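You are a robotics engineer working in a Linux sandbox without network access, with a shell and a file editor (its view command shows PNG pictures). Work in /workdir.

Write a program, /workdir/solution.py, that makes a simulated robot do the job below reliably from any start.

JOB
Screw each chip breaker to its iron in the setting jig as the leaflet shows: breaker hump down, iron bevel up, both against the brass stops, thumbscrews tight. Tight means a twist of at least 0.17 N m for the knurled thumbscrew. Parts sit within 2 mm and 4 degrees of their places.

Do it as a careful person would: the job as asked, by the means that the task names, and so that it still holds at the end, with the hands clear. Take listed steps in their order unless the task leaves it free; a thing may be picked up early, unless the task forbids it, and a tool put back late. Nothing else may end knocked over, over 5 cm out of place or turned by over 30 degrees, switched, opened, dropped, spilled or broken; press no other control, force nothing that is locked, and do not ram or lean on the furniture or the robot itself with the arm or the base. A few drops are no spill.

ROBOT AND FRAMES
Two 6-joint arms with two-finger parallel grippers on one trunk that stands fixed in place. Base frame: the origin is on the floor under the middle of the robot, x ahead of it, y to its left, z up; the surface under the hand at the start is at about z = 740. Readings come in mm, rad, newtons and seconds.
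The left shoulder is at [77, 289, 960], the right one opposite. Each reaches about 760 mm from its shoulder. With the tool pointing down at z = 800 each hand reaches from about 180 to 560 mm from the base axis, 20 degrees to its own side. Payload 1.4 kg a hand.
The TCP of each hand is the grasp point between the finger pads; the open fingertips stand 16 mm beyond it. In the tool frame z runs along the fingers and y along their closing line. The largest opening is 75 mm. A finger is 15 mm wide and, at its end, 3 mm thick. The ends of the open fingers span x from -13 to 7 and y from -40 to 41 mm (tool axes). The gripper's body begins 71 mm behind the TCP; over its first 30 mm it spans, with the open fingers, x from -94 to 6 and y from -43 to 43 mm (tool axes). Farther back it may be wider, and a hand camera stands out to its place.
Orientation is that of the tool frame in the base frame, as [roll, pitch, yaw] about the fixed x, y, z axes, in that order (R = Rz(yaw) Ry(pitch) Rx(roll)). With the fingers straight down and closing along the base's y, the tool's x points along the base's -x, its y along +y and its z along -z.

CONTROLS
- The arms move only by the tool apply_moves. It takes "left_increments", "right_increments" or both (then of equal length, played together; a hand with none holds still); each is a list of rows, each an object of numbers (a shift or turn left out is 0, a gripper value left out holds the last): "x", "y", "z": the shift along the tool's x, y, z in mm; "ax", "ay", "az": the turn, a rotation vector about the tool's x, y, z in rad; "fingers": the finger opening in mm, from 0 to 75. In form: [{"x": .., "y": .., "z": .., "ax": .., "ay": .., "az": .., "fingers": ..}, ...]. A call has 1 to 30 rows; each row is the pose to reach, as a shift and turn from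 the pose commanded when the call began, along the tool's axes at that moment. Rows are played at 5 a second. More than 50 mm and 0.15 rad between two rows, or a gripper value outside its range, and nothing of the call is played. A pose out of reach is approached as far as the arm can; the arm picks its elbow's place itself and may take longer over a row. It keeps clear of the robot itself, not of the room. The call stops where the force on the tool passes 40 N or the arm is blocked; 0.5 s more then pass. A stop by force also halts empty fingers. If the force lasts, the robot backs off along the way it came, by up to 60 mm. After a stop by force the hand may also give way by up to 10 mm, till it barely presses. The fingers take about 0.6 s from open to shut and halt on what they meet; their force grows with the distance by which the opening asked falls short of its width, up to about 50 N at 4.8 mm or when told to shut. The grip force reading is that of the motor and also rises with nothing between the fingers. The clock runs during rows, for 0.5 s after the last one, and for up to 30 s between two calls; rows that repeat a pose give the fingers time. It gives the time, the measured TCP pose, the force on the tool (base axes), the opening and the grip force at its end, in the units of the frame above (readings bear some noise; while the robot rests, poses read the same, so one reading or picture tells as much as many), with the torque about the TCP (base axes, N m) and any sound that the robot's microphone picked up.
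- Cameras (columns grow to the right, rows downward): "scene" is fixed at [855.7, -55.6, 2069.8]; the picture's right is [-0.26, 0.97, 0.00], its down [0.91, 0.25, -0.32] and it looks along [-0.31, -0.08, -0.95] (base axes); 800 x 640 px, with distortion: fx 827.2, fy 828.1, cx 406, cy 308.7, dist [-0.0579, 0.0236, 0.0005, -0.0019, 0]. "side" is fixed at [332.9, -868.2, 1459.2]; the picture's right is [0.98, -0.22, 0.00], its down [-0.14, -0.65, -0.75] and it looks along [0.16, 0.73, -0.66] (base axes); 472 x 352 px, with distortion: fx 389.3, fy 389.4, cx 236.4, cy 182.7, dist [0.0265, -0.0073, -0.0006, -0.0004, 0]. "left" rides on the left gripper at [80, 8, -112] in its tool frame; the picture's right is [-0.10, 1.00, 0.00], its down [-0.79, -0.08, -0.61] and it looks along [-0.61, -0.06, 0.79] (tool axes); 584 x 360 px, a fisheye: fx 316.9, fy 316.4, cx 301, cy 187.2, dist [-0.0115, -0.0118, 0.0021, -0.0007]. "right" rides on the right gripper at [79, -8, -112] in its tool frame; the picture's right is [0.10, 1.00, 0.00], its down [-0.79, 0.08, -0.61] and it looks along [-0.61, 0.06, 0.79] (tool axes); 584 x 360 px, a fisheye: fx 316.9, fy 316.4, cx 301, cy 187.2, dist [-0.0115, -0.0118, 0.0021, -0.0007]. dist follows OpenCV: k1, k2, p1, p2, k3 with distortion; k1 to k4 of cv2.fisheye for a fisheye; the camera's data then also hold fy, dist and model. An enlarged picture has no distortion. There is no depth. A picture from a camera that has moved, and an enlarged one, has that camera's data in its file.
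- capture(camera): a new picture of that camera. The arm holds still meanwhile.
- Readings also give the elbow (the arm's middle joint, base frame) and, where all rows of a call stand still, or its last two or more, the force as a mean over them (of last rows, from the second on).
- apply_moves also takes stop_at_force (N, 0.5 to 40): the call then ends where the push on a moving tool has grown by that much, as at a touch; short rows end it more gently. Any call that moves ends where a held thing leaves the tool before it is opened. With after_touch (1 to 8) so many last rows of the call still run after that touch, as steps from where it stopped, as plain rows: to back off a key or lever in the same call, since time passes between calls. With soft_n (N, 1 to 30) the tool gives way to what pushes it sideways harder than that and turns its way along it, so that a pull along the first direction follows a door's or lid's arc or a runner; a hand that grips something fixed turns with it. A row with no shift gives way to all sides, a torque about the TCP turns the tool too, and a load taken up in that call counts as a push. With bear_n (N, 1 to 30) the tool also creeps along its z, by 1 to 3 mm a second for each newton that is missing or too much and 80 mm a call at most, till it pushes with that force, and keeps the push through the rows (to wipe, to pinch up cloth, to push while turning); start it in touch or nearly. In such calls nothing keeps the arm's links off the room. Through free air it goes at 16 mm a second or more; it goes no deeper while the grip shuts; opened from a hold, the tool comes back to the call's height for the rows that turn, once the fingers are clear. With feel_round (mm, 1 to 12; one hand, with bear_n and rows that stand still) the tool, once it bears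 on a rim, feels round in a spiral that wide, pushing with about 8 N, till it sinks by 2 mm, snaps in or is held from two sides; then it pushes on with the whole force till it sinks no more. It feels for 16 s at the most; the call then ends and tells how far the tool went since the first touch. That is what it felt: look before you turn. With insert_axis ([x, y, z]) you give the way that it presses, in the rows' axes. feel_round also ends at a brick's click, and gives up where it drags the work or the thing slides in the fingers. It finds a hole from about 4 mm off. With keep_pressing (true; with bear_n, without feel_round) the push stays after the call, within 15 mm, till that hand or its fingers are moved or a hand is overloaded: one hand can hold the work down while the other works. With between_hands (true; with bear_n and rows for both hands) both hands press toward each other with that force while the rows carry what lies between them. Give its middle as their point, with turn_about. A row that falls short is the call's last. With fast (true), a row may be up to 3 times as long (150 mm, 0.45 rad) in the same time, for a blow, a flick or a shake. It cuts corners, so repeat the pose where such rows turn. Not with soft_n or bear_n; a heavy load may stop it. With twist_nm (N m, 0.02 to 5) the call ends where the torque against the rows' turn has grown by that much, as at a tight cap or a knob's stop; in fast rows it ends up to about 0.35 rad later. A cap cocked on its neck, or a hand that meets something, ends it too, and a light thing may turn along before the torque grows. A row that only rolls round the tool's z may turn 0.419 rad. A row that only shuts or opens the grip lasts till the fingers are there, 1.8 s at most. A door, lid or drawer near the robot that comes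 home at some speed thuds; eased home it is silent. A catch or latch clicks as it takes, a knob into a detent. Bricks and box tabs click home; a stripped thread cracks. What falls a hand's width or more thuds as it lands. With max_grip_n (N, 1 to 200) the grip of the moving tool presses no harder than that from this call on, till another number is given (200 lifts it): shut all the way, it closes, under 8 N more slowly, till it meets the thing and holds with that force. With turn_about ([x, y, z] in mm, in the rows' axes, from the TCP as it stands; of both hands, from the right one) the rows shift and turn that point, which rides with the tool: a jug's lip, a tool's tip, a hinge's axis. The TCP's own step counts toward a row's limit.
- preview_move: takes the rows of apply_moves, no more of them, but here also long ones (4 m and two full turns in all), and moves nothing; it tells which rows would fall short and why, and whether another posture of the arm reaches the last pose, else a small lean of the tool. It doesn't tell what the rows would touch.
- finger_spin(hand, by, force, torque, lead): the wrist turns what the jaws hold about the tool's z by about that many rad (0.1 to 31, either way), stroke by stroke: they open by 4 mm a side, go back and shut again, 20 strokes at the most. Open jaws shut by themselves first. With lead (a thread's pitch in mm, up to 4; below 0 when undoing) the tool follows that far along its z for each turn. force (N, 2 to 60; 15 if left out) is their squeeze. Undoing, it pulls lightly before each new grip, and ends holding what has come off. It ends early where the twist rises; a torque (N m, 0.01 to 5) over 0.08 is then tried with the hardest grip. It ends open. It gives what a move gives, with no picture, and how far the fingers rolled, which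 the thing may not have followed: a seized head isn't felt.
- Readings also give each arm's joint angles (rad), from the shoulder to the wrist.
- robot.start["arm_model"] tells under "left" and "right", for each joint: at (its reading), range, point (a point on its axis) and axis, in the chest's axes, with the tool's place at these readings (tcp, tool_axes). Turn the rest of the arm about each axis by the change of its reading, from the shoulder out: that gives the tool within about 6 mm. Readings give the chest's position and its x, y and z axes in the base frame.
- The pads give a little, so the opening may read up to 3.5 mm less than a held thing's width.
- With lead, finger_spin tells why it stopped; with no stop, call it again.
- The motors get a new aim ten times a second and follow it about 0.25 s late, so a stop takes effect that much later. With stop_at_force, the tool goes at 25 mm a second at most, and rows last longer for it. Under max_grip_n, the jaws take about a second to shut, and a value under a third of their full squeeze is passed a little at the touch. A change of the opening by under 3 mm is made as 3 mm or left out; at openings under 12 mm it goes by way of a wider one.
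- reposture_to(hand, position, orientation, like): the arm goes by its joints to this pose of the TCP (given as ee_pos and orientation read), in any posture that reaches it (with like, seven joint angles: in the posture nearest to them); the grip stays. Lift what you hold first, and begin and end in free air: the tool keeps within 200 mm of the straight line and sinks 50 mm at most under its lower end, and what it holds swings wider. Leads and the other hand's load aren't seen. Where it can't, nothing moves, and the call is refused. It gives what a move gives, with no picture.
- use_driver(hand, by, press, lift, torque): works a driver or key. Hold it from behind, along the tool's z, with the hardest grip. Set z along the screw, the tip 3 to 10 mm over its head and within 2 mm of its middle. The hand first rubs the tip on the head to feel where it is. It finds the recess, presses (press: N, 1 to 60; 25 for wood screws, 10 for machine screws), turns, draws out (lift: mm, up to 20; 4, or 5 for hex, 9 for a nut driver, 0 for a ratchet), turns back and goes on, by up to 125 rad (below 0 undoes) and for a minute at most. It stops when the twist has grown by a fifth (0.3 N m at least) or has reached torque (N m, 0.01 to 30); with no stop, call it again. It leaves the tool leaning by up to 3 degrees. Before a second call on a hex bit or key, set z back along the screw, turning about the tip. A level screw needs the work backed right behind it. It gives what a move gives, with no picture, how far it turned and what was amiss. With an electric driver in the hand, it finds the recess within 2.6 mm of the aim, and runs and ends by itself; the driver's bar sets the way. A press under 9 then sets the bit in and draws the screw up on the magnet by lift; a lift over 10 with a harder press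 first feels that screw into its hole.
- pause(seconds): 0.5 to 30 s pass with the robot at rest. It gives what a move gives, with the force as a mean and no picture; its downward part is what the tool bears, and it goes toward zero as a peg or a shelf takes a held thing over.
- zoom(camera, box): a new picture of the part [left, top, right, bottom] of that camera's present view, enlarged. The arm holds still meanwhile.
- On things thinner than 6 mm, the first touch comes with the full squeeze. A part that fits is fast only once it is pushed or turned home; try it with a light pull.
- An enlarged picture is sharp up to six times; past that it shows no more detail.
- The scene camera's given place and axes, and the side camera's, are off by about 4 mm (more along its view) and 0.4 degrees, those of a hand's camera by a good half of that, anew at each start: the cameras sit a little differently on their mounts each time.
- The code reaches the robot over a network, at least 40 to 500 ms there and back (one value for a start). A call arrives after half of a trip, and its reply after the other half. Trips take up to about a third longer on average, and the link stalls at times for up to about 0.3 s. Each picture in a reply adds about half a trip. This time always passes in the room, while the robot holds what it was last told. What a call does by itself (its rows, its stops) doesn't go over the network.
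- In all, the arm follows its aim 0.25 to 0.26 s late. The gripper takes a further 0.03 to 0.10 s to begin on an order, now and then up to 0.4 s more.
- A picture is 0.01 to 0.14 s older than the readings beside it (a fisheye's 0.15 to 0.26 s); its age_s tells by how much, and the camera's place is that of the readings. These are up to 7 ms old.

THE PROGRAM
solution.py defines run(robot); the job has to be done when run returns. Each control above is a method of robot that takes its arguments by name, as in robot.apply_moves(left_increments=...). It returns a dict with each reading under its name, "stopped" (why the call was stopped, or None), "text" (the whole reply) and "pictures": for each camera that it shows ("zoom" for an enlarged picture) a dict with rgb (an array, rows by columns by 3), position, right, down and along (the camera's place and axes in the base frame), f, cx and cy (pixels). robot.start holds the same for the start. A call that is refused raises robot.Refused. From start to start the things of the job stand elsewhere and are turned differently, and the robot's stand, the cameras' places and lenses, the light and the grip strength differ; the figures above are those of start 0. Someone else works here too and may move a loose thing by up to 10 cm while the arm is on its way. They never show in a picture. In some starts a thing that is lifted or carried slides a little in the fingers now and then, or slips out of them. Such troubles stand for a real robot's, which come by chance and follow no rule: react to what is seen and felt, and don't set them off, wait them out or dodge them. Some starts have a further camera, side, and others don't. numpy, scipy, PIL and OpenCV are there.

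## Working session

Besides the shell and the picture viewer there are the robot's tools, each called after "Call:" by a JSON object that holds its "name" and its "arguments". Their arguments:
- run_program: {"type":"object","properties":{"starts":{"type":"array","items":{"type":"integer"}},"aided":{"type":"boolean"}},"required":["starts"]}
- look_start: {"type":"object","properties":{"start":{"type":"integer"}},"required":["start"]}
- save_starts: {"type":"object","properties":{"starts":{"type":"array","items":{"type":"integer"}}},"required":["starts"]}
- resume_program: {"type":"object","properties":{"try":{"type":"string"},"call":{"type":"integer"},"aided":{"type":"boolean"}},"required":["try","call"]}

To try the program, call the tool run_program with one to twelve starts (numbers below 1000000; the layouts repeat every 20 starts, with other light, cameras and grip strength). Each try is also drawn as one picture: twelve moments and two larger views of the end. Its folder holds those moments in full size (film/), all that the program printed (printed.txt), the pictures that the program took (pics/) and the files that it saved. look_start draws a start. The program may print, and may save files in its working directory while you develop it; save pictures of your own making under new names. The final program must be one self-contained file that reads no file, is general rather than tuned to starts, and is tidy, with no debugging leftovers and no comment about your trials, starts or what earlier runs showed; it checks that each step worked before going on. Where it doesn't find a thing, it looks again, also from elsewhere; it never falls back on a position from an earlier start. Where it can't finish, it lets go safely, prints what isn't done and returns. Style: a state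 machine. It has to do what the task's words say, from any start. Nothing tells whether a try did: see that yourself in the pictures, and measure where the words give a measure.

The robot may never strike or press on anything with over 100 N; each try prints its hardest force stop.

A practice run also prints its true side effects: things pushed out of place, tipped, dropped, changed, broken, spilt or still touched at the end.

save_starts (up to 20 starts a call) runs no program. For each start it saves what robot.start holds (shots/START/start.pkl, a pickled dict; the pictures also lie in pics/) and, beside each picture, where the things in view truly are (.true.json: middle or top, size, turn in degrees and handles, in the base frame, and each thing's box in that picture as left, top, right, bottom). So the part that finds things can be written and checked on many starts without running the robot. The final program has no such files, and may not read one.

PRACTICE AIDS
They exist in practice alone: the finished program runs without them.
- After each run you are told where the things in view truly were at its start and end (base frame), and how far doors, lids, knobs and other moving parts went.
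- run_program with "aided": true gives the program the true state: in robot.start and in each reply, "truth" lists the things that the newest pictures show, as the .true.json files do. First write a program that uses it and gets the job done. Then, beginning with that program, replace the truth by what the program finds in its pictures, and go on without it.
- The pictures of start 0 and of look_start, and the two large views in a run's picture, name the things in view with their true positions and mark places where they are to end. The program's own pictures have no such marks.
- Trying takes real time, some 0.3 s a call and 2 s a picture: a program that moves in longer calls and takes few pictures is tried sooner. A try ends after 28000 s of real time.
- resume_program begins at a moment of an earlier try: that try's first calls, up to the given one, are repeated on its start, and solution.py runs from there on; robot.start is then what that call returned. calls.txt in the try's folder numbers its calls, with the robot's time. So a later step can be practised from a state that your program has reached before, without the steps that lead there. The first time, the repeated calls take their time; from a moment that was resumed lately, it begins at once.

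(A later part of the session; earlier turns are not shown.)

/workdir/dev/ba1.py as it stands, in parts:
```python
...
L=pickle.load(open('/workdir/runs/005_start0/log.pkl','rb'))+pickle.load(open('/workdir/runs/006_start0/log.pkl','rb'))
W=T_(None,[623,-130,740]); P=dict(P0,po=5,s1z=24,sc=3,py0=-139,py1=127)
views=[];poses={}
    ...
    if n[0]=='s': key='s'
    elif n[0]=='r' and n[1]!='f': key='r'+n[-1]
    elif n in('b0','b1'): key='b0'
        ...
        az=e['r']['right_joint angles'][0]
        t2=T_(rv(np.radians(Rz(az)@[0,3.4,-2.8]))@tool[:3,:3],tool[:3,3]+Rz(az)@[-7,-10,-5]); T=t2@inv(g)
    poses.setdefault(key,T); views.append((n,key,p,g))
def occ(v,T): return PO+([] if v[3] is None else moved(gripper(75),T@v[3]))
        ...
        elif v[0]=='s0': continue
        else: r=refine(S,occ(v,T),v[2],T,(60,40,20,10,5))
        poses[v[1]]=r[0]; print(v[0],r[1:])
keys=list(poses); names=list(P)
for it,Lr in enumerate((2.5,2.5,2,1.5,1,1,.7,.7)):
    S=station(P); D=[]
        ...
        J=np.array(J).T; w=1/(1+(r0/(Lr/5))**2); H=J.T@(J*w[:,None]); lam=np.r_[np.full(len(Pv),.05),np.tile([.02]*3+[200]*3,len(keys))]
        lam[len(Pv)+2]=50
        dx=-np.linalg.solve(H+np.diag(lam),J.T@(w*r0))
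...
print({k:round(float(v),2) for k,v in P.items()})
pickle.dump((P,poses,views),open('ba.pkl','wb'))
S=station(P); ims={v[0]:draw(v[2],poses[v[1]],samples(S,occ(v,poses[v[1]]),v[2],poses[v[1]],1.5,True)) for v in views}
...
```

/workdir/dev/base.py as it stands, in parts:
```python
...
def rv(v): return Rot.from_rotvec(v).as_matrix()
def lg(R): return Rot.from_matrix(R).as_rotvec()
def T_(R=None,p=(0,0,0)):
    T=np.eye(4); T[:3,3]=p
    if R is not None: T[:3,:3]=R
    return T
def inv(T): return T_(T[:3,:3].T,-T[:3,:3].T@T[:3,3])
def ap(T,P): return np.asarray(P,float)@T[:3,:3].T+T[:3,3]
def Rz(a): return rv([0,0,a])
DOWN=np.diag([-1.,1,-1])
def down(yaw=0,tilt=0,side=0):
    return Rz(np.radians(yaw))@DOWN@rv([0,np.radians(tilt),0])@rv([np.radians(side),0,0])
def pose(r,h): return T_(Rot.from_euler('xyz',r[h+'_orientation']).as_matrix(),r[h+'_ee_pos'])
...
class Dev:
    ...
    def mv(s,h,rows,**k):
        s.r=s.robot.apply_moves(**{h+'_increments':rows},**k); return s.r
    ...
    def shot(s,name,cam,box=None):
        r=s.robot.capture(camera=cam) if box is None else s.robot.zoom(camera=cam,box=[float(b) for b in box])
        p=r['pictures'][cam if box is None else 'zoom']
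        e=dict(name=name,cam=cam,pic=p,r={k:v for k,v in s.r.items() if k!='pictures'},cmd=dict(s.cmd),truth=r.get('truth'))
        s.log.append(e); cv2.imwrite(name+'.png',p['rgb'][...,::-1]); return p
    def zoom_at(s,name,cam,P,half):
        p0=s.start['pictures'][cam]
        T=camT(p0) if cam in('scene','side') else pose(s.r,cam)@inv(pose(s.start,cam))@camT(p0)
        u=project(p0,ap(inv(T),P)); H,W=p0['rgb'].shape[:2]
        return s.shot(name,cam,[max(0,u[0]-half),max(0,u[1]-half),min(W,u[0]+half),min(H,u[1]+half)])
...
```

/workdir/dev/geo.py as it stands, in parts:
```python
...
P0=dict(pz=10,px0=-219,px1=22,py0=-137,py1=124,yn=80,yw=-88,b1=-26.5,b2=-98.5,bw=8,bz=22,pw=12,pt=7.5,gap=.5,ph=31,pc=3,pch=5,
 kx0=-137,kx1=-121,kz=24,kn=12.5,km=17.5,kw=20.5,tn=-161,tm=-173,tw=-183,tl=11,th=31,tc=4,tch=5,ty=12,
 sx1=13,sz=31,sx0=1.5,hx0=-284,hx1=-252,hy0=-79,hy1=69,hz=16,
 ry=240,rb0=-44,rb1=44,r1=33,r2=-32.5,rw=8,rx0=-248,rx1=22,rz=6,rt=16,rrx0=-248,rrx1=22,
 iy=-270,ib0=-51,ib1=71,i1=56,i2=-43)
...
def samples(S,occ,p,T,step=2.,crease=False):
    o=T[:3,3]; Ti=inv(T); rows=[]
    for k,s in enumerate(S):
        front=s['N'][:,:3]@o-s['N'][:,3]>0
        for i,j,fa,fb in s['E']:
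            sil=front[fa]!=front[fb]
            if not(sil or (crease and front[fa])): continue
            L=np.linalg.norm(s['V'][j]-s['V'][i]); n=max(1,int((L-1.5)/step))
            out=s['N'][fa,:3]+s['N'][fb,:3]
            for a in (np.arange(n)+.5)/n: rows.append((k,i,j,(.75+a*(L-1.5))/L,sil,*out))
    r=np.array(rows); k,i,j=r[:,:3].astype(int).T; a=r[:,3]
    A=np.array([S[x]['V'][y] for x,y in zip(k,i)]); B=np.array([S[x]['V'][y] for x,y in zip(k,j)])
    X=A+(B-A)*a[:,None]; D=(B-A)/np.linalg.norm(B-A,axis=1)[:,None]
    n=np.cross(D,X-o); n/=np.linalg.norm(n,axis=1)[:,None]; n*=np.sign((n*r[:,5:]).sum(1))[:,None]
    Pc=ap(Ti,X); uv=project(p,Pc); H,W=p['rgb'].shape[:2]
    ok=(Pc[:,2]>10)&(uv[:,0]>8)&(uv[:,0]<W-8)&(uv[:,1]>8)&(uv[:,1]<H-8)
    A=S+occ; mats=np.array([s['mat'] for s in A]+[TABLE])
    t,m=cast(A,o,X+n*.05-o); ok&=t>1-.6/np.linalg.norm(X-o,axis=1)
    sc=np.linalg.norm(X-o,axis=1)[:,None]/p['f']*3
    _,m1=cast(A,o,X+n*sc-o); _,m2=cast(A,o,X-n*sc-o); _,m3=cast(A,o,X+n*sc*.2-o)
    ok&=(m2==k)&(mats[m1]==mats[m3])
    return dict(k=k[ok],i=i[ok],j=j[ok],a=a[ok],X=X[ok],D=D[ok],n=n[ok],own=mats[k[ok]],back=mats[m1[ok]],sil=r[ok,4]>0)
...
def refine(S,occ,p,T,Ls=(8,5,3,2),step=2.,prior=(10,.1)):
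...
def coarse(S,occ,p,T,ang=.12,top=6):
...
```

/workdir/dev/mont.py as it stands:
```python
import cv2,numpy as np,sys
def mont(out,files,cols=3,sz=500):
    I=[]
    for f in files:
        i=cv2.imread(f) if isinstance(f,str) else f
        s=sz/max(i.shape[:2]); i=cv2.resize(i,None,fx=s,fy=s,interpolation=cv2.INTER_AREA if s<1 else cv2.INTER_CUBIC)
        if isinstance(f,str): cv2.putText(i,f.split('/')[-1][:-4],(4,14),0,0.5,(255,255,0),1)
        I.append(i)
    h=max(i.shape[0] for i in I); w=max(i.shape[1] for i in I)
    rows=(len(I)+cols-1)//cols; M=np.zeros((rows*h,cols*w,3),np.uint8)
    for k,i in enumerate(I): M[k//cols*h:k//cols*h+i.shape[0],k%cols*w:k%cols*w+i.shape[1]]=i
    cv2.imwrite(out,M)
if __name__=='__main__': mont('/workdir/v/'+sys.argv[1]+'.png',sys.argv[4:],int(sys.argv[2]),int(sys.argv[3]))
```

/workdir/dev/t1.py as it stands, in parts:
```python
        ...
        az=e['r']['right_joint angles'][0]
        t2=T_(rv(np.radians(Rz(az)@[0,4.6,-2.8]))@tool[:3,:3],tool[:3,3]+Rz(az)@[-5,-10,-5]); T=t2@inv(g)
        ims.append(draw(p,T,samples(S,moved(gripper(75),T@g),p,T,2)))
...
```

View /workdir/v/a.png

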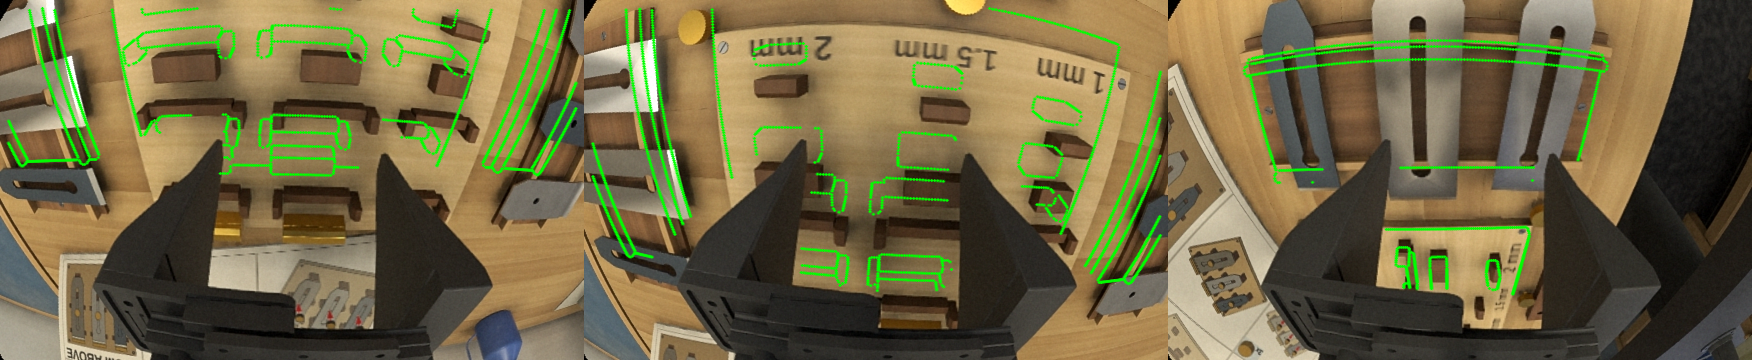

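```bash
cd /workdir/dev; python3 - <<'E'
s=open('ba1.py').read()
s=s.replace("P=dict(P0,po=5,s1z=24,sc=3,py0=-139,py1=127)","P,OP,_=pickle.load(open('ba.pkl','rb')); P.update(po=6,ph=32.5,pc=3,pch=5,pz=10,bz=22,kz=24.5,th=33,sx0=1.5,sc=2.5,s1z=26,sz=32,rt=16,rz=6,rw=8,hz=15)")
s=s.replace("elif n[0]=='r' and n[1]!='f':","elif n[0]=='r' and n[1]!='f' and n[-1] not in '01':")
s=s.replace("[0,3.4,-2.8]","[0,4.6,-2.8]").replace("[-7,-10,-5]","[-5,-10,-4]")
s=s.replace("""else: r=refine(S,occ(v,T),v[2],T,(60,40,20,10,5))""","""else:
            T=coarse(S,occ(v,T),v[2],T,ang=.05,top=1)[0][1]; r=refine(S,occ(v,T),v[2],T,(16,10,5))""")
s=s.replace("open('ba.pkl','wb')","open('ba2.pkl','wb')").replace("'rz0'","'rz2'")
s=s.replace("(2.5,2.5,2,1.5,1,1,.7,.7)","(2.5,2,1.5,1.5,1,1,.7,.7)").replace("lam[len(Pv)+2]=50","lam[len(Pv)+2]=50; lam[names.index('rt')]=1e5")
open('ba1.py','w').write(s)
s=open('geo.py').read()
s=s.replace("""    X=A+(B-A)""","""    X=A+(B-A)""")
open('geo.py','w').write(s)
E
time python3 ba1.py
```

```text
r2 (np.int64(562), np.int64(831), np.float64(0.3612285714270796))
r3 (np.int64(650), np.int64(764), np.float64(0.34287134112382167))
r4 (np.int64(749), np.int64(852), np.float64(0.26453447409412884))
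r5 (np.int64(667), np.int64(780), np.float64(0.33211157378034317))
r6 (np.int64(403), np.int64(514), np.float64(0.20015240768095002))
r7 (np.int64(228), np.int64(604), np.float64(0.5663222813408214))
r8 (np.int64(649), np.int64(798), np.float64(0.30458421748013087))
b1 (np.int64(94), np.int64(148), np.float64(0.36829494483837966))
b4 (np.int64(188), np.int64(211), np.float64(0.22781834753518002))
b7 (np.int64(148), np.int64(283), np.float64(0.5438559924673968))
0 16867 0.189
1 16838 0.173
2 23623 0.202
3 31904 0.212
4 30696 0.183
5 30706 0.178
6 22411 0.129
7 22497 0.127
{'pz': 11.09, 'px0': -219.76, 'px1': 22.24, 'py0': -139.55, 'py1': 129.27, 'yn': 79.96, 'yw': -88.06, 'b1': -26.29, 'b2': -98.32, 'bw': 7.75, 'bz': 22.93, 'pw': 13.72, 'pt': 7.47, 'gap': 0.48, 'ph': 33.18, 'pc': 2.88, 'pch': 6.49, 'kx0': -136.21, 'kx1': -118.98, 'kz': 25.63, 'kn': 12.52, 'km': 17.47, 'kw': 20.47, 'tn': -159.85, 'tm': -171.38, 'tw': -181.07, 'tl': 9.79, 'th': 33.91, 'tc': 2.7, 'tch': 4.28, 'ty': 11.99, 'sx1': 15.1, 'sz': 30.82, 'sx0': 0.79, 'hx0': -286.26, 'hx1': -254.4, 'hy0': -80.15, 'hy1': 70.14, 'hz': 13.67, 'ry': 237.84, 'rb0': -45.2, 'rb1': 43.98, 'r1': 32.27, 'r2': -32.7, 'rw': 6.53, 'rx0': -250.5, 'rx1': 19.78, 'rz': 5.35, 'rt': 16.0, 'rrx0': -249.74, 'rrx1': 17.92, 'iy': -270.88, 'ib0': -47.82, 'ib1': 67.86, 'i1': 56.35, 'i2': -44.23, 'po': 5.03, 's1z': 25.13, 'sc': 1.0}
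s [ -4.1 -10.1  -1.1] [-0.37  0.43 -0.25]
r2 [-3.4 -5.8 -8.4] [ 0.47  4.87 -2.61]
r3 [ -0.6 -10.9  -5. ] [-1.15  4.63 -3.03]
r4 [ -2.3 -13.4  -2.1] [-1.98  4.14 -3.08]
r5 [ -0.7 -12.8  -1. ] [-2.    4.37 -2.97]
r6 [-0.  -9.9  0.3] [-1.78  4.31 -2.69]
r7 [-18.  -11.8   2.8] [ 1.38 -1.24 -3.34]
r8 [-1.6  6.4 -2.7] [ 1.82  4.53 -2.74]
b0 [-2.8 -9.3 -6.3] [-0.68  4.8  -2.76]
b2 [-6.2 -6.4 -4.4] [-0.98  5.55 -2.69]
b6 [ -1.1  17.5 -13.1] [ 2.22  4.31 -2.18]
real	1m21.577s
user	1m24.620s
sys	0m0.684s
```

View /workdir/v/a.png

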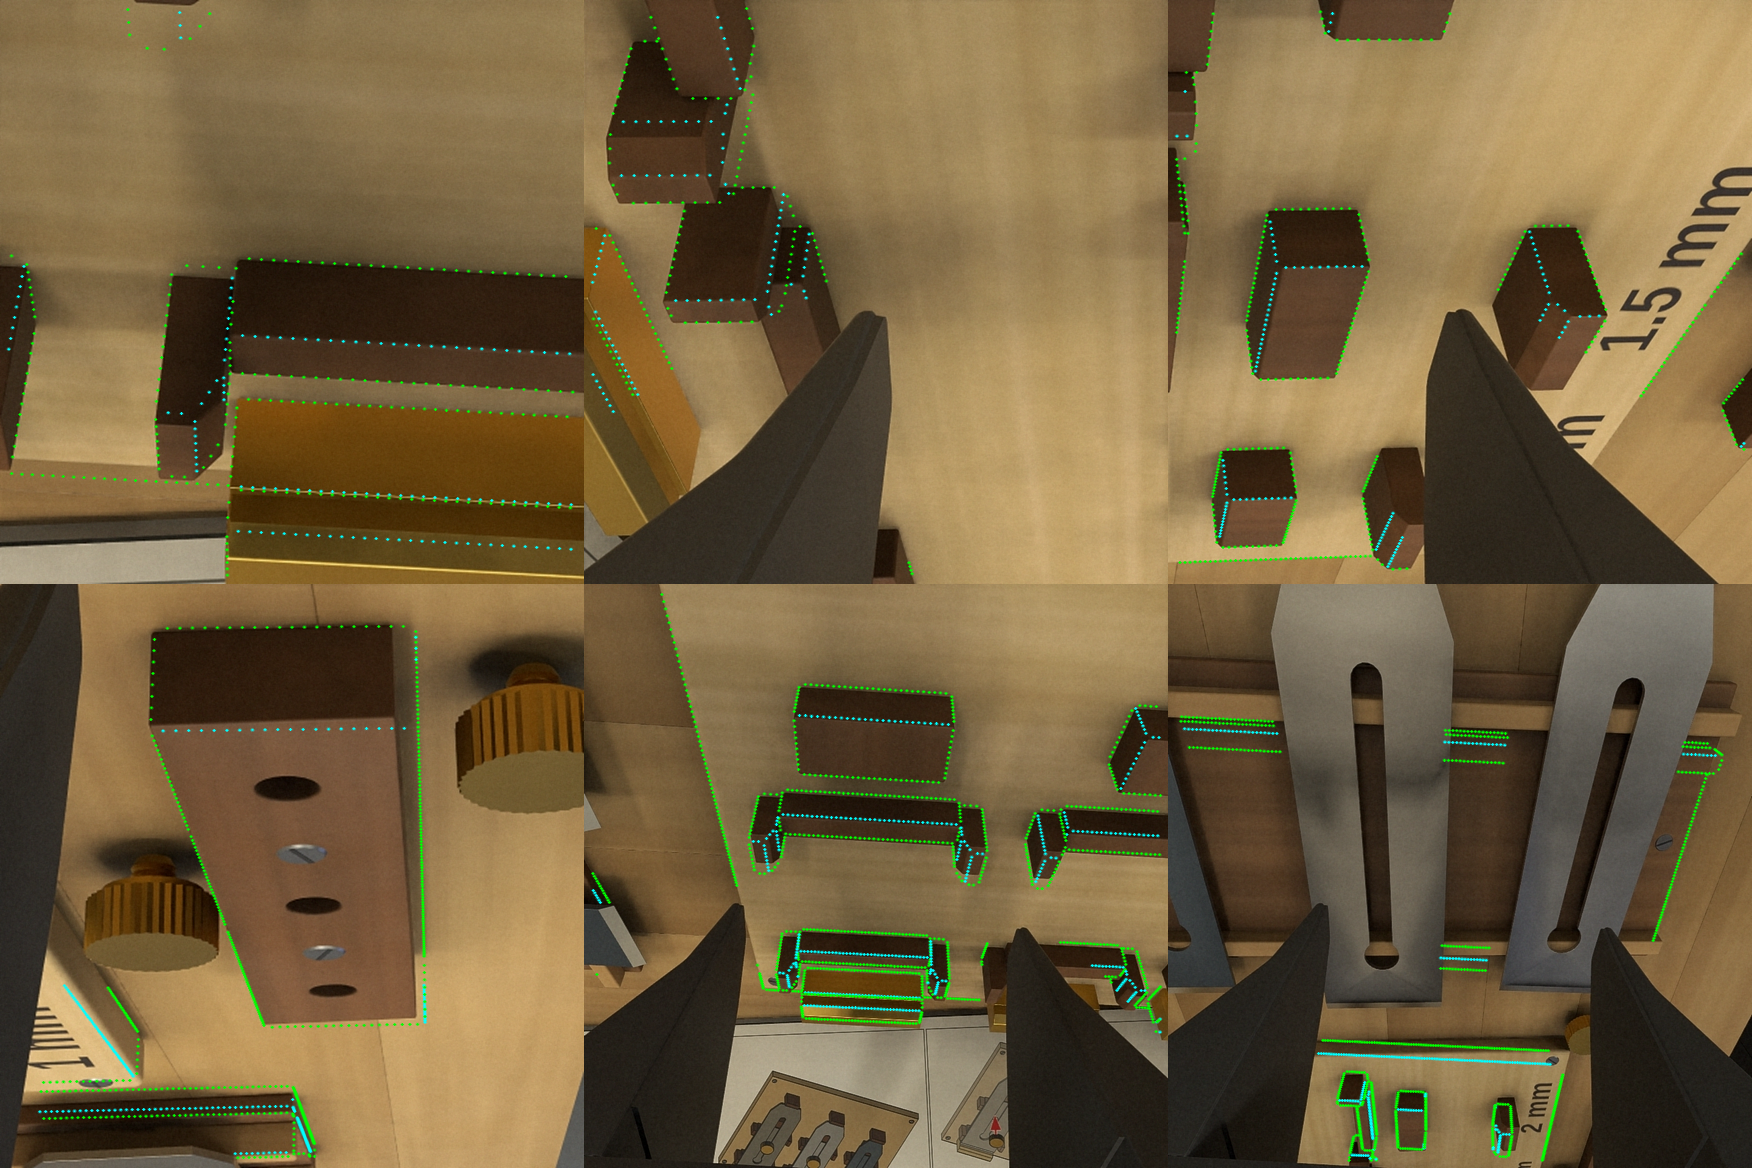

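```bash
cd /workdir/dev; cat >> base.py <<'E'
def config(T,side):
    R=T[...,:3,:3]; z=R[...,2]; x=R[...,0]
    W=T[...,:3,3]-44*x-166.5*z-np.array([60,300*side,960])
    az=np.arctan2(W[...,1],W[...,0]); e=np.stack([np.cos(az),np.sin(az),0*az],-1); n=np.stack([-np.sin(az),np.cos(az),0*az],-1)
    pitch=np.arctan2((z*e).sum(-1),-z[...,2]); sw=np.arcsin(np.clip((z*n).sum(-1),-1,1))
    r=np.hypot(W[...,0],W[...,1])-20-73.8*np.sin(pitch); h=W[...,2]+73.8*np.cos(pitch)
    a6=e*np.cos(pitch)[...,None]+np.array([0,0,1.])*np.sin(pitch)[...,None]
    return np.stack([az,r,h,pitch,sw,np.arctan2((a6*R[...,1]).sum(-1),-(a6*x).sum(-1))],-1)
def unconfig(c,side):
    az,r,h,pitch,sw,roll=c
    R=Rz(az)@rv([0,-pitch,0])@rv([sw,0,0])@DOWN@Rz(roll)
    W=Rz(az)@[r+20+73.8*np.sin(pitch),0,h-73.8*np.cos(pitch)]+np.array([60,300*side,960])
    return T_(R,W+44*R[:,0]+166.5*R[:,2])
def margin(T,side):
    az,r,h,pitch,sw,roll=np.moveaxis(config(T,side),-1,0)
    D=np.hypot(r,h); a,b=264.,252.3; el=np.arccos(np.clip((D*D-a*a-b*b)/(2*a*b),-1,1))
    q2=np.arctan2(r,h)-np.arctan2(b*np.sin(el),a+b*np.cos(el)); q5=np.pi-pitch-q2-el-.24
    return np.min([516-D,(1.536-np.abs(q5))*200,(2.059-np.abs(roll))*200,(2.8-el)*200,(1.5-np.abs(sw))*200],0)
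SIDE=dict(left=1,right=-1)
def rowsfor(C,Ts,f=None):
    rows=[]
    for T in Ts:
        D=inv(C)@T; row=dict(zip(['x','y','z','ax','ay','az'],map(float,np.r_[D[:3,3],lg(D[:3,:3])])))
        if f is not None: row['fingers']=float(f)
        rows.append(row)
    return rows
def go(s,h,T,f=None,step=35,hold=2,**k):
    sd=SIDE[h]; C=pose(s.r,h); a,b=config(C,sd),config(T,sd)
    assert margin(T,sd)>3,(T,margin(T,sd))
    n=int(np.ceil(1.3*max(np.linalg.norm(C[:3,3]-T[:3,3])/step,np.abs(b-a)[[0,3,4,5]].sum()/.14,.5)))
    u=np.arange(1,n+1)/n; u=.4*u+.6*(.5-.5*np.cos(np.pi*u))
    Ts=[unconfig(a+(b-a)*t,sd) for t in u]
    for t,M in zip(u,Ts): M[2,3]=C[2,3]+(T[2,3]-C[2,3])*t
    Ts+=[Ts[-1]]*hold
    while Ts:
        s.mv(h,rowsfor(C,Ts[:30],f),**k); C=Ts[:30][-1]; Ts=Ts[30:]
        if s.r['stopped']: print('STOP',s.r['stopped']); break
    return s.r
Dev.go=go
E
python3 - <<'E'
import sys; sys.path.insert(0,'/workdir/dev')
from base import *
T=T_(down(30,-20,10),[400,-100,800]); print(np.abs(unconfig(config(T,-1),-1)-T).max())
E
cd ..; cat > solution.py <<'E'
import sys; sys.path.insert(0,'/workdir/dev')
from base import *
def run(robot):
    d=Dev(robot); rng=np.random.default_rng(1)
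    nb=[t for t in robot.start['truth'] if t['name']=='narrow chip breaker'][0]['centre']; J=np.array([nb[0]+113,nb[1]-240,740])
    park={h:T_(down(SIDE[h]*20),[250,SIDE[h]*400,980]) for h in SIDE}
    for h in SIDE: d.go(h,park[h])
    d.shot('S','scene')
    for i,(x,y) in enumerate([(-110,0),(-110,240),(-110,-265),(-270,0)]): d.zoom_at(f's{i}','scene',J+[x,y,15],100)
    k=0
    for h in SIDE:
        n=0
        while n<12:
            p=J+[rng.uniform(-300,-30),rng.uniform(-300,280),rng.uniform(65,130)]
            T=T_(down(rng.uniform(-110,110),-rng.uniform(-5,32)),p)
            look=ap(T,[30,0,60])-J
            if margin(T,SIDE[h])<15 or p[1]*SIDE[h]<-130 or look[0]<-230 or p[0]<220: continue
            U=pose(d.r,h); U[2,3]=max(U[2,3],850)
            if margin(U,SIDE[h])>3: d.go(h,U,hold=0)
            d.go(h,T); a=pose(d.r,h); d.r=robot.pause(seconds=.5); b=pose(d.r,h)
            print(h,n,(a[:3,3]-T[:3,3]).round(1),(b[:3,3]-a[:3,3]).round(1),np.degrees(lg(b[:3,:3]@T[:3,:3].T)).round(2),d.r[h+'_force'],margin(T,SIDE[h]).round())
            d.shot(f'{h[0]}{n}',h)
            if n%2==0: d.shot(f'{h[0]}z{n}',h,[150,0,450,240])
            n+=1
        T=pose(d.r,h)
        for dx in([1,0,0],[0,1,0],[0,0,1],[-.5,-.5,-.5]):
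            T[:3,3]+=dx; out=[]
            for it in range(4):
                d.go(h,T,hold=1); out.append((pose(d.r,h)[:3,3]-T[:3,3]).round(1).tolist())
            print(dx,out)
        d.go(h,park[h])
    pickle.dump((J,d.log),open('log.pkl','wb'))
E
```

```text
5.684341886080802e-14
```

Call:
{"name": "run_program", "arguments": {"starts": [1,3,17], "aided": true}}

```text
start 1: the program ran to its end; ended at 242 s after 153 calls; force stops 0; side effects: none; picture: runs/007_start1/film.png
truly, at the start (base frame, mm): narrow chip breaker middle [510.0, 160.0, 756.0], turned -90.0 degrees; narrow plane iron middle [600.0, -348.0, 757.0], turned -93.0 degrees; medium chip breaker middle [600.0, 160.0, 756.0], turned -90.0 degrees; medium plane iron middle [430.0, -353.0, 757.0], turned -90.0 degrees; wide chip breaker middle [420.0, 160.0, 756.0], turned -90.0 degrees; wide plane iron middle [510.0, -350.0, 757.0], turned -90.0 degrees; knurled thumbscrew middle [397.0, -40.0, 748.0], turned -102.0 degrees; knurled thumbscrew middle [337.0, 18.0, 749.0], turned -60.0 degrees; knurled thumbscrew middle [329.0, -149.0, 748.0], turned -54.0 degrees; plane knob middle [510.0, 370.0, 774.0], turned -90.0 degrees; plane frog middle [395.0, 432.0, 752.0], turned -90.0 degrees; knurled handle bolt middle [610.0, 365.0, 812.0], turned -90.0 degrees; plane handle middle [510.0, 456.0, 805.0], turned -90.0 degrees
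truly, at the end (base frame, mm): narrow chip breaker middle [510.0, 160.0, 756.0], turned -90.0 degrees; narrow plane iron middle [600.0, -348.0, 757.0], turned -93.0 degrees; medium chip breaker middle [600.0, 160.0, 756.0], turned -90.0 degrees; medium plane iron middle [430.0, -353.0, 757.0], turned -90.0 degrees; wide chip breaker middle [420.0, 160.0, 756.0], turned -90.0 degrees; wide plane iron middle [510.0, -350.0, 757.0], turned -90.0 degrees; knurled thumbscrew middle [397.0, -40.0, 748.0], turned -102.0 degrees; knurled thumbscrew middle [337.0, 18.0, 749.0], turned -60.0 degrees; knurled thumbscrew middle [329.0, -149.0, 748.0], turned -54.0 degrees; plane frog middle [395.0, 432.0, 752.0], turned -90.0 degrees; steel knob ring middle [385.0, 560.0, 744.0], turned -90.0 degrees; plane handle middle [510.0, 456.0, 805.0], turned -90.0 degrees; plane knob middle [510.0, 370.0, 774.0], turned -90.0 degrees; knurled handle bolt middle [610.0, 365.0, 812.0], turned -90.0 degrees
.6] [0. 0. 0.] [ 0.06 -0.48  0.41] [-2.5, 1.0, 0.9] 48.0
left 2 [-0.7 -0.7  1.8] [0.  0.1 0. ] [-0.15  0.12 -0.  ] [2.4, -1.4, 0.5] 101.0
left 3 [-1.1 -0.  -0.1] [0.  0.1 0. ] [0.02 0.19 0.1 ] [2.4, -1.9, 0.0] 16.0
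left 4 [ 2.  -1.   1.9] [0. 0. 0.] [-0.1  -0.18 -0.6 ] [-3.2, 2.3, 1.0] 26.0
left 5 [0.9 1.2 1.1] [ 0.  -0.1  0. ] [ 0.11 -0.44  0.45] [-1.2, 1.0, -0.1] 57.0
left 6 [-0.8 -0.3 -0.7] [0. 0. 0.] [-0.35  0.35 -0.69] [1.4, -0.2, 0.1] 136.0
left 7 [ 1.2 -0.3  1.9] [0. 0. 0.] [-0.01 -0.09  0.39] [-1.4, 0.8, 0.1] 82.0
left 8 [0.3 0.2 1.5] [0. 0. 0.] [ 0.34 -0.11  0.46] [-1.9, 0.9, 0.5] 104.0
left 9 [ 0.3 -1.6  0.5] [-0.1  0.1 -0.1] [-0.35 -0.23 -0.62] [2.2, 0.2, -1.0] 83.0
left 10 [0.7 0.7 0.8] [0. 0. 0.] [-0.03  0.12  0.35] [0.4, -0.7, 0.3] 78.0
left 11 [ 0.6 -0.   3.2] [0. 0. 0.] [ 0.19 -0.3   0.13] [-4.5, 0.3, -0.4] 24.0
[1, 0, 0] [[0.1, 0.1, -0.3], [0.2, 0.1, -0.3], [0.1, -0.2, 0.0], [0.2, -0.2, 0.0]]
[0, 1, 0] [[-0.3, -0.4, -0.7], [-0.3, 1.0, -1.0], [-0.2, -0.2, 0.1], [-0.2, -0.3, 0.1]]
[0, 0, 1] [[0.2, 0.3, 0.1], [0.1, 0.3, -0.3], [-0.4, -0.1, 0.2], [1.2, -0.3, 1.5]]
[-0.5, -0.5, -0.5] [[-1.3, -0.2, -2.2], [0.0, 1.0, 0.5], [0.9, -1.0, 2.1], [-0.2, -0.1, -0.8]]
right 0 [-1.3  0.4 -0.3] [-0.1  0.  -0.3] [0.23 0.22 0.26] [0.5, 0.4, 0.7] 27.0
right 1 [-0.2  0.2  1. ] [0.  0.  0.1] [ 0.16 -0.11  0.15] [0.5, -0.1, -1.5] 73.0
right 2 [ 1.   0.1 -0.6] [0.  0.1 0. ] [-0.18 -0.13 -0.37] [1.1, 0.1, -1.4] 167.0
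right 3 [0.2 1.  0.4] [ 0.  -0.1 -0.1] [0.07 0.19 0.01] [3.4, 0.7, 0.5] 49.0
right 4 [ 0.8 -0.6  0.9] [0.1 0.  0. ] [-0.09  0.07 -0.15] [-3.9, -1.1, 0.5] 40.0
right 5 [ 0.7 -0.3 -0.5] [0. 0. 0.] [ 0.07 -0.23  0.4 ] [2.5, 0.0, -0.3] 69.0
right 6 [-0.2  0.2  2.3] [ 0.   0.  -0.2] [-0.02  0.11  0.11] [-3.2, 0.0, 0.3] 62.0
right 7 [ 0.9 -0.7  1.3] [-0.1  0.1  0. ] [-0.19 -0.47 -0.69] [1.7, 0.3, 0.4] 117.0
right 8 [-1.  -0.5  0.7] [0.1 0.  0.1] [0.22 0.32 0.62] [-0.3, -0.3, -1.3] 154.0
right 9 [0.2 0.1 1.2] [0.1 0.  0. ] [ 0.21 -0.48 -0.39] [-1.6, -1.8, 1.0] 79.0
right 10 [ 0.4 -1.   1.8] [0. 0. 0.] [-0.23 -0.3   0.28] [-0.5, 0.3, -0.5] 67.0
right 11 [0.5 0.8 1.6] [0. 0. 0.] [ 0.01  0.09 -0.61] [-1.1, -0.9, -0.7] 89.0
[1, 0, 0] [[0.2, -0.1, 0.0], [0.3, -0.1, 0.0], [-0.6, 0.2, -0.5], [0.4, 0.5, 0.4]]
[0, 1, 0] [[0.0, -0.3, 0.0], [-0.1, -0.4, -0.1], [0.0, 0.0, -0.8], [-0.1, 0.6, 0.3]]
[0, 0, 1] [[-0.6, -0.5, -0.9], [0.5, 0.2, 1.6], [0.2, 0.6, 0.0], [-0.8, -0.6, -1.0]]
[-0.5, -0.5, -0.5] [[0.9, -0.2, 0.6], [-0.2, 0.3, 0.7], [0.1, 0.1, 0.0], [0.3, 0.1, -0.2]]

start 3: the program ran to its end; ended at 271 s after 155 calls; force stops 0; side effects: none; picture: runs/007_start3/film.png
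truly, at the start (base frame, mm): narrow chip breaker middle [360.0, 160.0, 756.0], turned -90.0 degrees; narrow plane iron middle [450.0, -350.0, 757.0], turned -90.0 degrees; medium chip breaker middle [450.0, 160.0, 756.0], turned -90.0 degrees; medium plane iron middle [270.0, -350.0, 757.0], turned -90.0 degrees; wide chip breaker middle [270.0, 160.0, 756.0], turned -90.0 degrees; wide plane iron middle [359.0, -349.0, 757.0], turned -91.0 degrees; knurled thumbscrew middle [212.0, 70.0, 749.0], turned 26.0 degrees; knurled thumbscrew middle [246.0, -97.0, 748.0], turned -14.0 degrees; knurled thumbscrew middle [240.0, -223.0, 749.0], turned 4.0 degrees; knurled handle bolt middle [460.0, 365.0, 812.0], turned -90.0 degrees; plane knob middle [360.0, 370.0, 774.0], turned -90.0 degrees; plane handle middle [360.0, 456.0, 805.0], turned -90.0 degrees; plane frog middle [245.0, 432.0, 752.0], turned -90.0 degrees; chip breaker leaflet middle [654.0, -131.0, 873.0], turned -107.0 degrees
truly, at the end (base frame, mm): narrow chip breaker middle [360.0, 160.0, 756.0], turned -90.0 degrees; narrow plane iron middle [450.0, -350.0, 757.0], turned -90.0 degrees; medium chip breaker middle [450.0, 160.0, 756.0], turned -90.0 degrees; medium plane iron middle [270.0, -350.0, 757.0], turned -90.0 degrees; wide chip breaker middle [270.0, 160.0, 756.0], turned -90.0 degrees; wide plane iron middle [359.0, -349.0, 757.0], turned -91.0 degrees; knurled thumbscrew middle [212.0, 70.0, 749.0], turned 26.0 degrees; knurled thumbscrew middle [246.0, -97.0, 748.0], turned -14.0 degrees; knurled thumbscrew middle [240.0, -223.0, 749.0], turned 4.0 degrees; plane handle middle [360.0, 456.0, 805.0], turned -90.0 degrees; plane frog middle [245.0, 432.0, 752.0], turned -90.0 degrees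; plane knob middle [360.0, 370.0, 774.0], turned -90.0 degrees; knurled handle bolt middle [460.0, 365.0, 812.0], turned -90.0 degrees; steel knob ring middle [235.0, 560.0, 744.0], turned -90.0 degrees; grey plane body middle [360.0, 690.0, 776.0], turned -90.0 degrees; end rail middle [430.0, -695.0, 749.0], turned 1.0 degrees
, 1.9, -0.1] 28.0
left 2 [1.4 1.5 0.2] [0. 0. 0.] [ 0.44 -0.06  0.87] [1.7, -1.5, -0.7] 123.0
left 3 [ 1.3  0.7 -0.1] [-0.1  0.   0. ] [-0.29  0.01 -0.69] [2.5, -0.2, -0.2] 166.0
left 4 [ 0.8 -0.3  0.2] [0.  0.1 0. ] [ 0.08 -0.07  0.28] [-1.4, -0.8, -0.1] 115.0
left 5 [-0.7 -1.8 -0.3] [-0.1  0.   0. ] [ 0.12  0.17 -0.02] [1.6, -1.7, -0.7] 71.0
left 6 [ 0.9 -0.1  2. ] [0.1 0.  0.1] [-0.07  0.06  0.2 ] [-0.8, 0.4, -1.3] 175.0
left 7 [-1.3 -0.7  0.9] [0.1 0.  0. ] [-0.02  0.05 -0.2 ] [-1.7, 2.7, 0.0] 51.0
left 8 [ 1.4  1.  -1.5] [0. 0. 0.] [ 0.07 -0.21  0.1 ] [1.9, -0.6, 0.2] 140.0
left 9 [-0.2 -1.4  0.4] [0.1 0.  0. ] [-0.33  0.06  0.01] [-0.5, 1.1, -0.1] 39.0
left 10 [ 3.4 -0.2  0.9] [ 0.  -0.1  0. ] [ 0.08 -0.43  0.26] [-3.7, 1.9, 0.7] 75.0
left 11 [-0.8 -0.9  1.5] [ 0.1 -0.1  0.1] [-0.5   0.16 -0.41] [-0.6, 0.3, -1.7] 44.0
[1, 0, 0] [[0.8, 0.4, 0.5], [0.5, -0.1, 0.3], [-0.4, 0.5, -0.5], [-0.1, -0.6, 0.1]]
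[0, 1, 0] [[-0.7, -0.5, -1.1], [0.2, 0.6, -0.9], [0.4, -0.2, 0.0], [0.0, -0.3, 0.3]]
[0, 0, 1] [[-0.5, 0.9, 0.1], [1.1, -0.7, 0.9], [-1.2, -0.3, -0.6], [0.0, 0.0, 0.1]]
[-0.5, -0.5, -0.5] [[0.5, 0.5, 0.6], [0.5, 0.3, 0.4], [-0.1, 0.3, 0.1], [-0.4, -0.5, -0.9]]
right 0 [-0.2 -0.4  0.3] [0. 0. 0.] [ 0.09 -0.06 -0.06] [1.3, -0.6, -0.4] 151.0
right 1 [ 0.6 -0.3  2. ] [ 0.   0.  -0.1] [ 0.38 -0.03 -0.02] [0.5, -0.5, -0.2] 36.0
right 2 [-0.1 -0.9 -1.7] [0. 0. 0.] [-0.16  0.19 -0.02] [2.2, 2.8, -0.1] 26.0
right 3 [-0.1  3.1 -0.4] [0.1 0.  0. ] [-0.21  0.1   0.08] [0.7, -0.4, -0.6] 159.0
right 4 [-0.8 -0.4  1.7] [ 0.   0.  -0.1] [0.37 0.09 0.08] [2.4, -0.4, -0.6] 115.0
right 5 [-0.8 -0.7  0.7] [0. 0. 0.] [-0.43  0.02 -0.39] [-1.4, 0.2, 0.1] 141.0
right 6 [-2.9 -0.1  4. ] [0.1 0.  0.1] [ 0.41 -0.04  0.32] [-1.3, -2.6, 0.4] 54.0
right 7 [ 1.9  1.8 -1.4] [0. 0. 0.] [-0.35 -0.06  0.3 ] [1.9, 1.4, -0.8] 34.0
right 8 [-1.   1.1  2.2] [-0.1  0.  -0.1] [ 0.2   0.18 -0.51] [1.7, 0.4, 0.4] 59.0
right 9 [ 0.8 -1.4  1.1] [0.  0.1 0.1] [ 0.14 -0.03  0.03] [-2.3, -1.5, -0.1] 100.0
right 10 [-0.6 -0.2  0. ] [-0.1 -0.1 -0.1] [-0.11  0.27 -0.03] [0.2, 0.2, 0.7] 38.0
right 11 [1.5 0.5 3. ] [0. 0. 0.] [-0.21 -0.25 -0.08] [-0.8, 0.3, 0.6] 133.0
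[1, 0, 0] [[-0.9, 0.0, 0.0], [-0.1, 0.3, -0.1], [-0.1, 0.4, 0.0], [0.1, -0.1, 0.0]]
[0, 1, 0] [[0.8, -0.5, -0.1], [0.5, 0.2, 0.0], [-1.2, 0.0, -1.4], [0.7, 0.5, 0.6]]
[0, 0, 1] [[0.0, 0.4, -0.7], [-0.7, -0.5, 0.0], [0.1, -1.0, 0.1], [0.3, 0.1, 0.4]]
[-0.5, -0.5, -0.5] [[0.6, 0.7, -0.2], [0.3, 0.4, 0.1], [-0.5, -1.0, 0.9], [-0.2, -0.6, 0.1]]

start 17: the program ran to its end; ended at 291 s after 153 calls; force stops 0; side effects: none; picture: runs/007_start17/film.png
truly, at the start (base frame, mm): narrow chip breaker middle [560.0, 210.0, 756.0], turned -90.0 degrees; narrow plane iron middle [650.0, -300.0, 757.0], turned -90.0 degrees; medium chip breaker middle [650.0, 210.0, 756.0], turned -90.0 degrees; medium plane iron middle [470.0, -300.0, 757.0], turned -90.0 degrees; wide chip breaker middle [470.0, 210.0, 756.0], turned -90.0 degrees; wide plane iron middle [560.0, -300.0, 757.0], turned -90.0 degrees; knurled thumbscrew middle [379.0, 25.0, 748.0], turned 107.0 degrees; knurled thumbscrew middle [405.0, -35.0, 756.0], turned -90.0 degrees; knurled thumbscrew middle [380.0, -145.0, 749.0], turned 75.0 degrees; plane knob middle [560.0, 420.0, 774.0], turned -90.0 degrees; plane frog middle [445.0, 482.0, 752.0], turned -90.0 degrees; knurled handle bolt middle [660.0, 415.0, 812.0], turned -90.0 degrees; plane handle middle [560.0, 506.0, 805.0], turned -90.0 degrees
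truly, at the end (base frame, mm): narrow chip breaker middle [560.0, 210.0, 756.0], turned -90.0 degrees; narrow plane iron middle [650.0, -300.0, 757.0], turned -90.0 degrees; medium chip breaker middle [650.0, 210.0, 756.0], turned -90.0 degrees; medium plane iron middle [470.0, -300.0, 757.0], turned -90.0 degrees; wide chip breaker middle [470.0, 210.0, 756.0], turned -90.0 degrees; wide plane iron middle [560.0, -300.0, 757.0], turned -90.0 degrees; knurled thumbscrew middle [379.0, 25.0, 748.0], turned 107.0 degrees; knurled thumbscrew middle [405.0, -35.0, 756.0], turned -90.0 degrees; knurled thumbscrew middle [380.0, -145.0, 749.0], turned 75.0 degrees; plane frog middle [445.0, 482.0, 752.0], turned -90.0 degrees; plane knob middle [560.0, 420.0, 774.0], turned -90.0 degrees; steel knob ring middle [435.0, 610.0, 744.0], turned -90.0 degrees; plane handle middle [560.0, 506.0, 805.0], turned -90.0 degrees; knurled handle bolt middle [660.0, 415.0, 812.0], turned -90.0 degrees
] [ 0.15 -0.58  0.47] [-5.6, 1.9, 0.2] 18.0
left 2 [-7.   1.3 -4.5] [0.  0.1 0.1] [ 0.49  2.11 -0.27] [3.4, -0.8, -0.9] 67.0
left 3 [0.5 0.1 3.1] [0.1 0.  0. ] [-0.24 -0.24 -0.03] [-5.0, 2.6, -0.8] 29.0
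left 4 [-1.3 -0.5 -1. ] [0.1 0.  0.1] [ 0.25  0.43 -0.16] [0.3, -0.8, -0.7] 102.0
left 5 [2.8 2.1 0.9] [0. 0. 0.] [-0.04 -0.21  0.43] [-3.7, 3.6, -0.9] 36.0
left 6 [-0.1 -0.3 -0.4] [0.1 0.  0. ] [ 0.03  0.08 -0.47] [0.0, -0.4, -0.3] 115.0
left 7 [1.1 1.1 0.8] [ 0.1 -0.1  0. ] [ 0.16 -0.13  0.43] [-2.9, 0.7, 1.1] 65.0
left 8 [ 1.1 -1.2  0.9] [0.1 0.1 0. ] [-0.37 -0.29 -0.45] [-3.6, -0.8, 0.0] 39.0
left 9 [ 1.   0.9 -0.2] [-0.1 -0.1  0. ] [0.03 0.22 0.41] [3.3, -1.2, -0.2] 65.0
left 10 [ 1.7 -0.5  0.9] [0. 0. 0.] [ 0.21 -0.16 -0.39] [2.4, -1.4, -0.5] 21.0
left 11 [ 0.9 -0.   1.4] [-0.4  0.2 -0.4] [ 0.06 -0.03  0.44] [1.1, 0.5, 1.1] 42.0
[1, 0, 0] [[-0.1, -0.3, 0.6], [-0.1, -0.3, 0.6], [-0.1, 0.5, -0.5], [-0.1, 0.5, -0.6]]
[0, 1, 0] [[0.5, -0.4, 0.3], [-1.1, 0.4, -1.2], [1.3, -0.9, 1.8], [-1.8, 0.5, -1.4]]
[0, 0, 1] [[1.2, 0.3, 1.5], [0.6, -0.2, 0.1], [-0.3, -0.4, -0.6], [-1.3, 0.3, -1.5]]
[-0.5, -0.5, -0.5] [[1.0, 0.2, 2.1], [0.2, -0.1, -0.5], [-0.4, -0.7, 0.3], [-0.2, 0.3, -1.1]]
right 0 [ 1.5 -0.8 -0. ] [0. 0. 0.] [-0.25 -0.09 -0.23] [3.1, 0.2, -0.2] 18.0
right 1 [-1.2  2.  -0.7] [0. 0. 0.] [0.14 0.13 0.19] [1.0, 0.5, 0.6] 16.0
right 2 [-0.5 -0.8 -1. ] [0. 0. 0.] [-0.3   0.47 -0.37] [2.6, 0.5, -0.5] 68.0
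right 3 [-1.5 -0.4  0.9] [0. 0. 0.] [ 0.26 -0.16  0.46] [0.8, -0.4, -0.7] 92.0
right 4 [0.6 0.7 1.8] [0.  0.  0.1] [-0.27 -0.31 -0.57] [-2.7, -1.5, 0.0] 30.0
right 5 [ 0.2 -0.8 -2.1] [-0.1  0.   0. ] [-0.2   0.29  0.61] [2.7, -0.7, 0.5] 136.0
right 6 [ 1.2 -0.6  2.7] [0.1 0.  0. ] [ 0.11 -0.2  -0.36] [-2.7, -0.3, 0.3] 120.0
right 7 [1.8 0.8 0.9] [0. 0. 0.] [ 0.05 -0.39  0.31] [0.4, 0.3, 0.0] 36.0
right 8 [ 0.4 -0.1  1.8] [-0.1  0.  -0.1] [0.15 0.15 0.01] [3.1, -0.1, 0.4] 23.0
right 9 [0.9 0.1 1.5] [0.1 0.  0. ] [-0.19  0.15 -0.31] [-2.6, -0.8, 0.0] 102.0
right 10 [2.  0.6 1.6] [0.  0.  0.1] [ 0.34 -0.16  0.34] [-3.5, -1.4, -0.7] 32.0
right 11 [-1.6 -0.6 -0.3] [-0.1  0.   0. ] [-0.28  0.3  -0.12] [2.0, 1.4, -0.6] 74.0
[1, 0, 0] [[-0.5, 0.1, 0.4], [0.9, 0.1, 0.8], [-0.5, -0.3, -1.0], [0.6, 0.2, 0.2]]
[0, 1, 0] [[-0.2, 0.0, -1.7], [0.3, -0.1, 0.0], [0.1, -0.2, 0.4], [0.1, -0.2, 0.2]]
[0, 0, 1] [[0.4, 0.3, 1.5], [-0.7, -0.5, -0.9], [-0.1, 0.1, -1.4], [0.6, 0.6, 0.2]]
[-0.5, -0.5, -0.5] [[-0.2, -0.1, 0.0], [-0.2, -0.2, 0.3], [0.7, 0.4, 1.1], [-0.2, -0.1, -0.6]]
```

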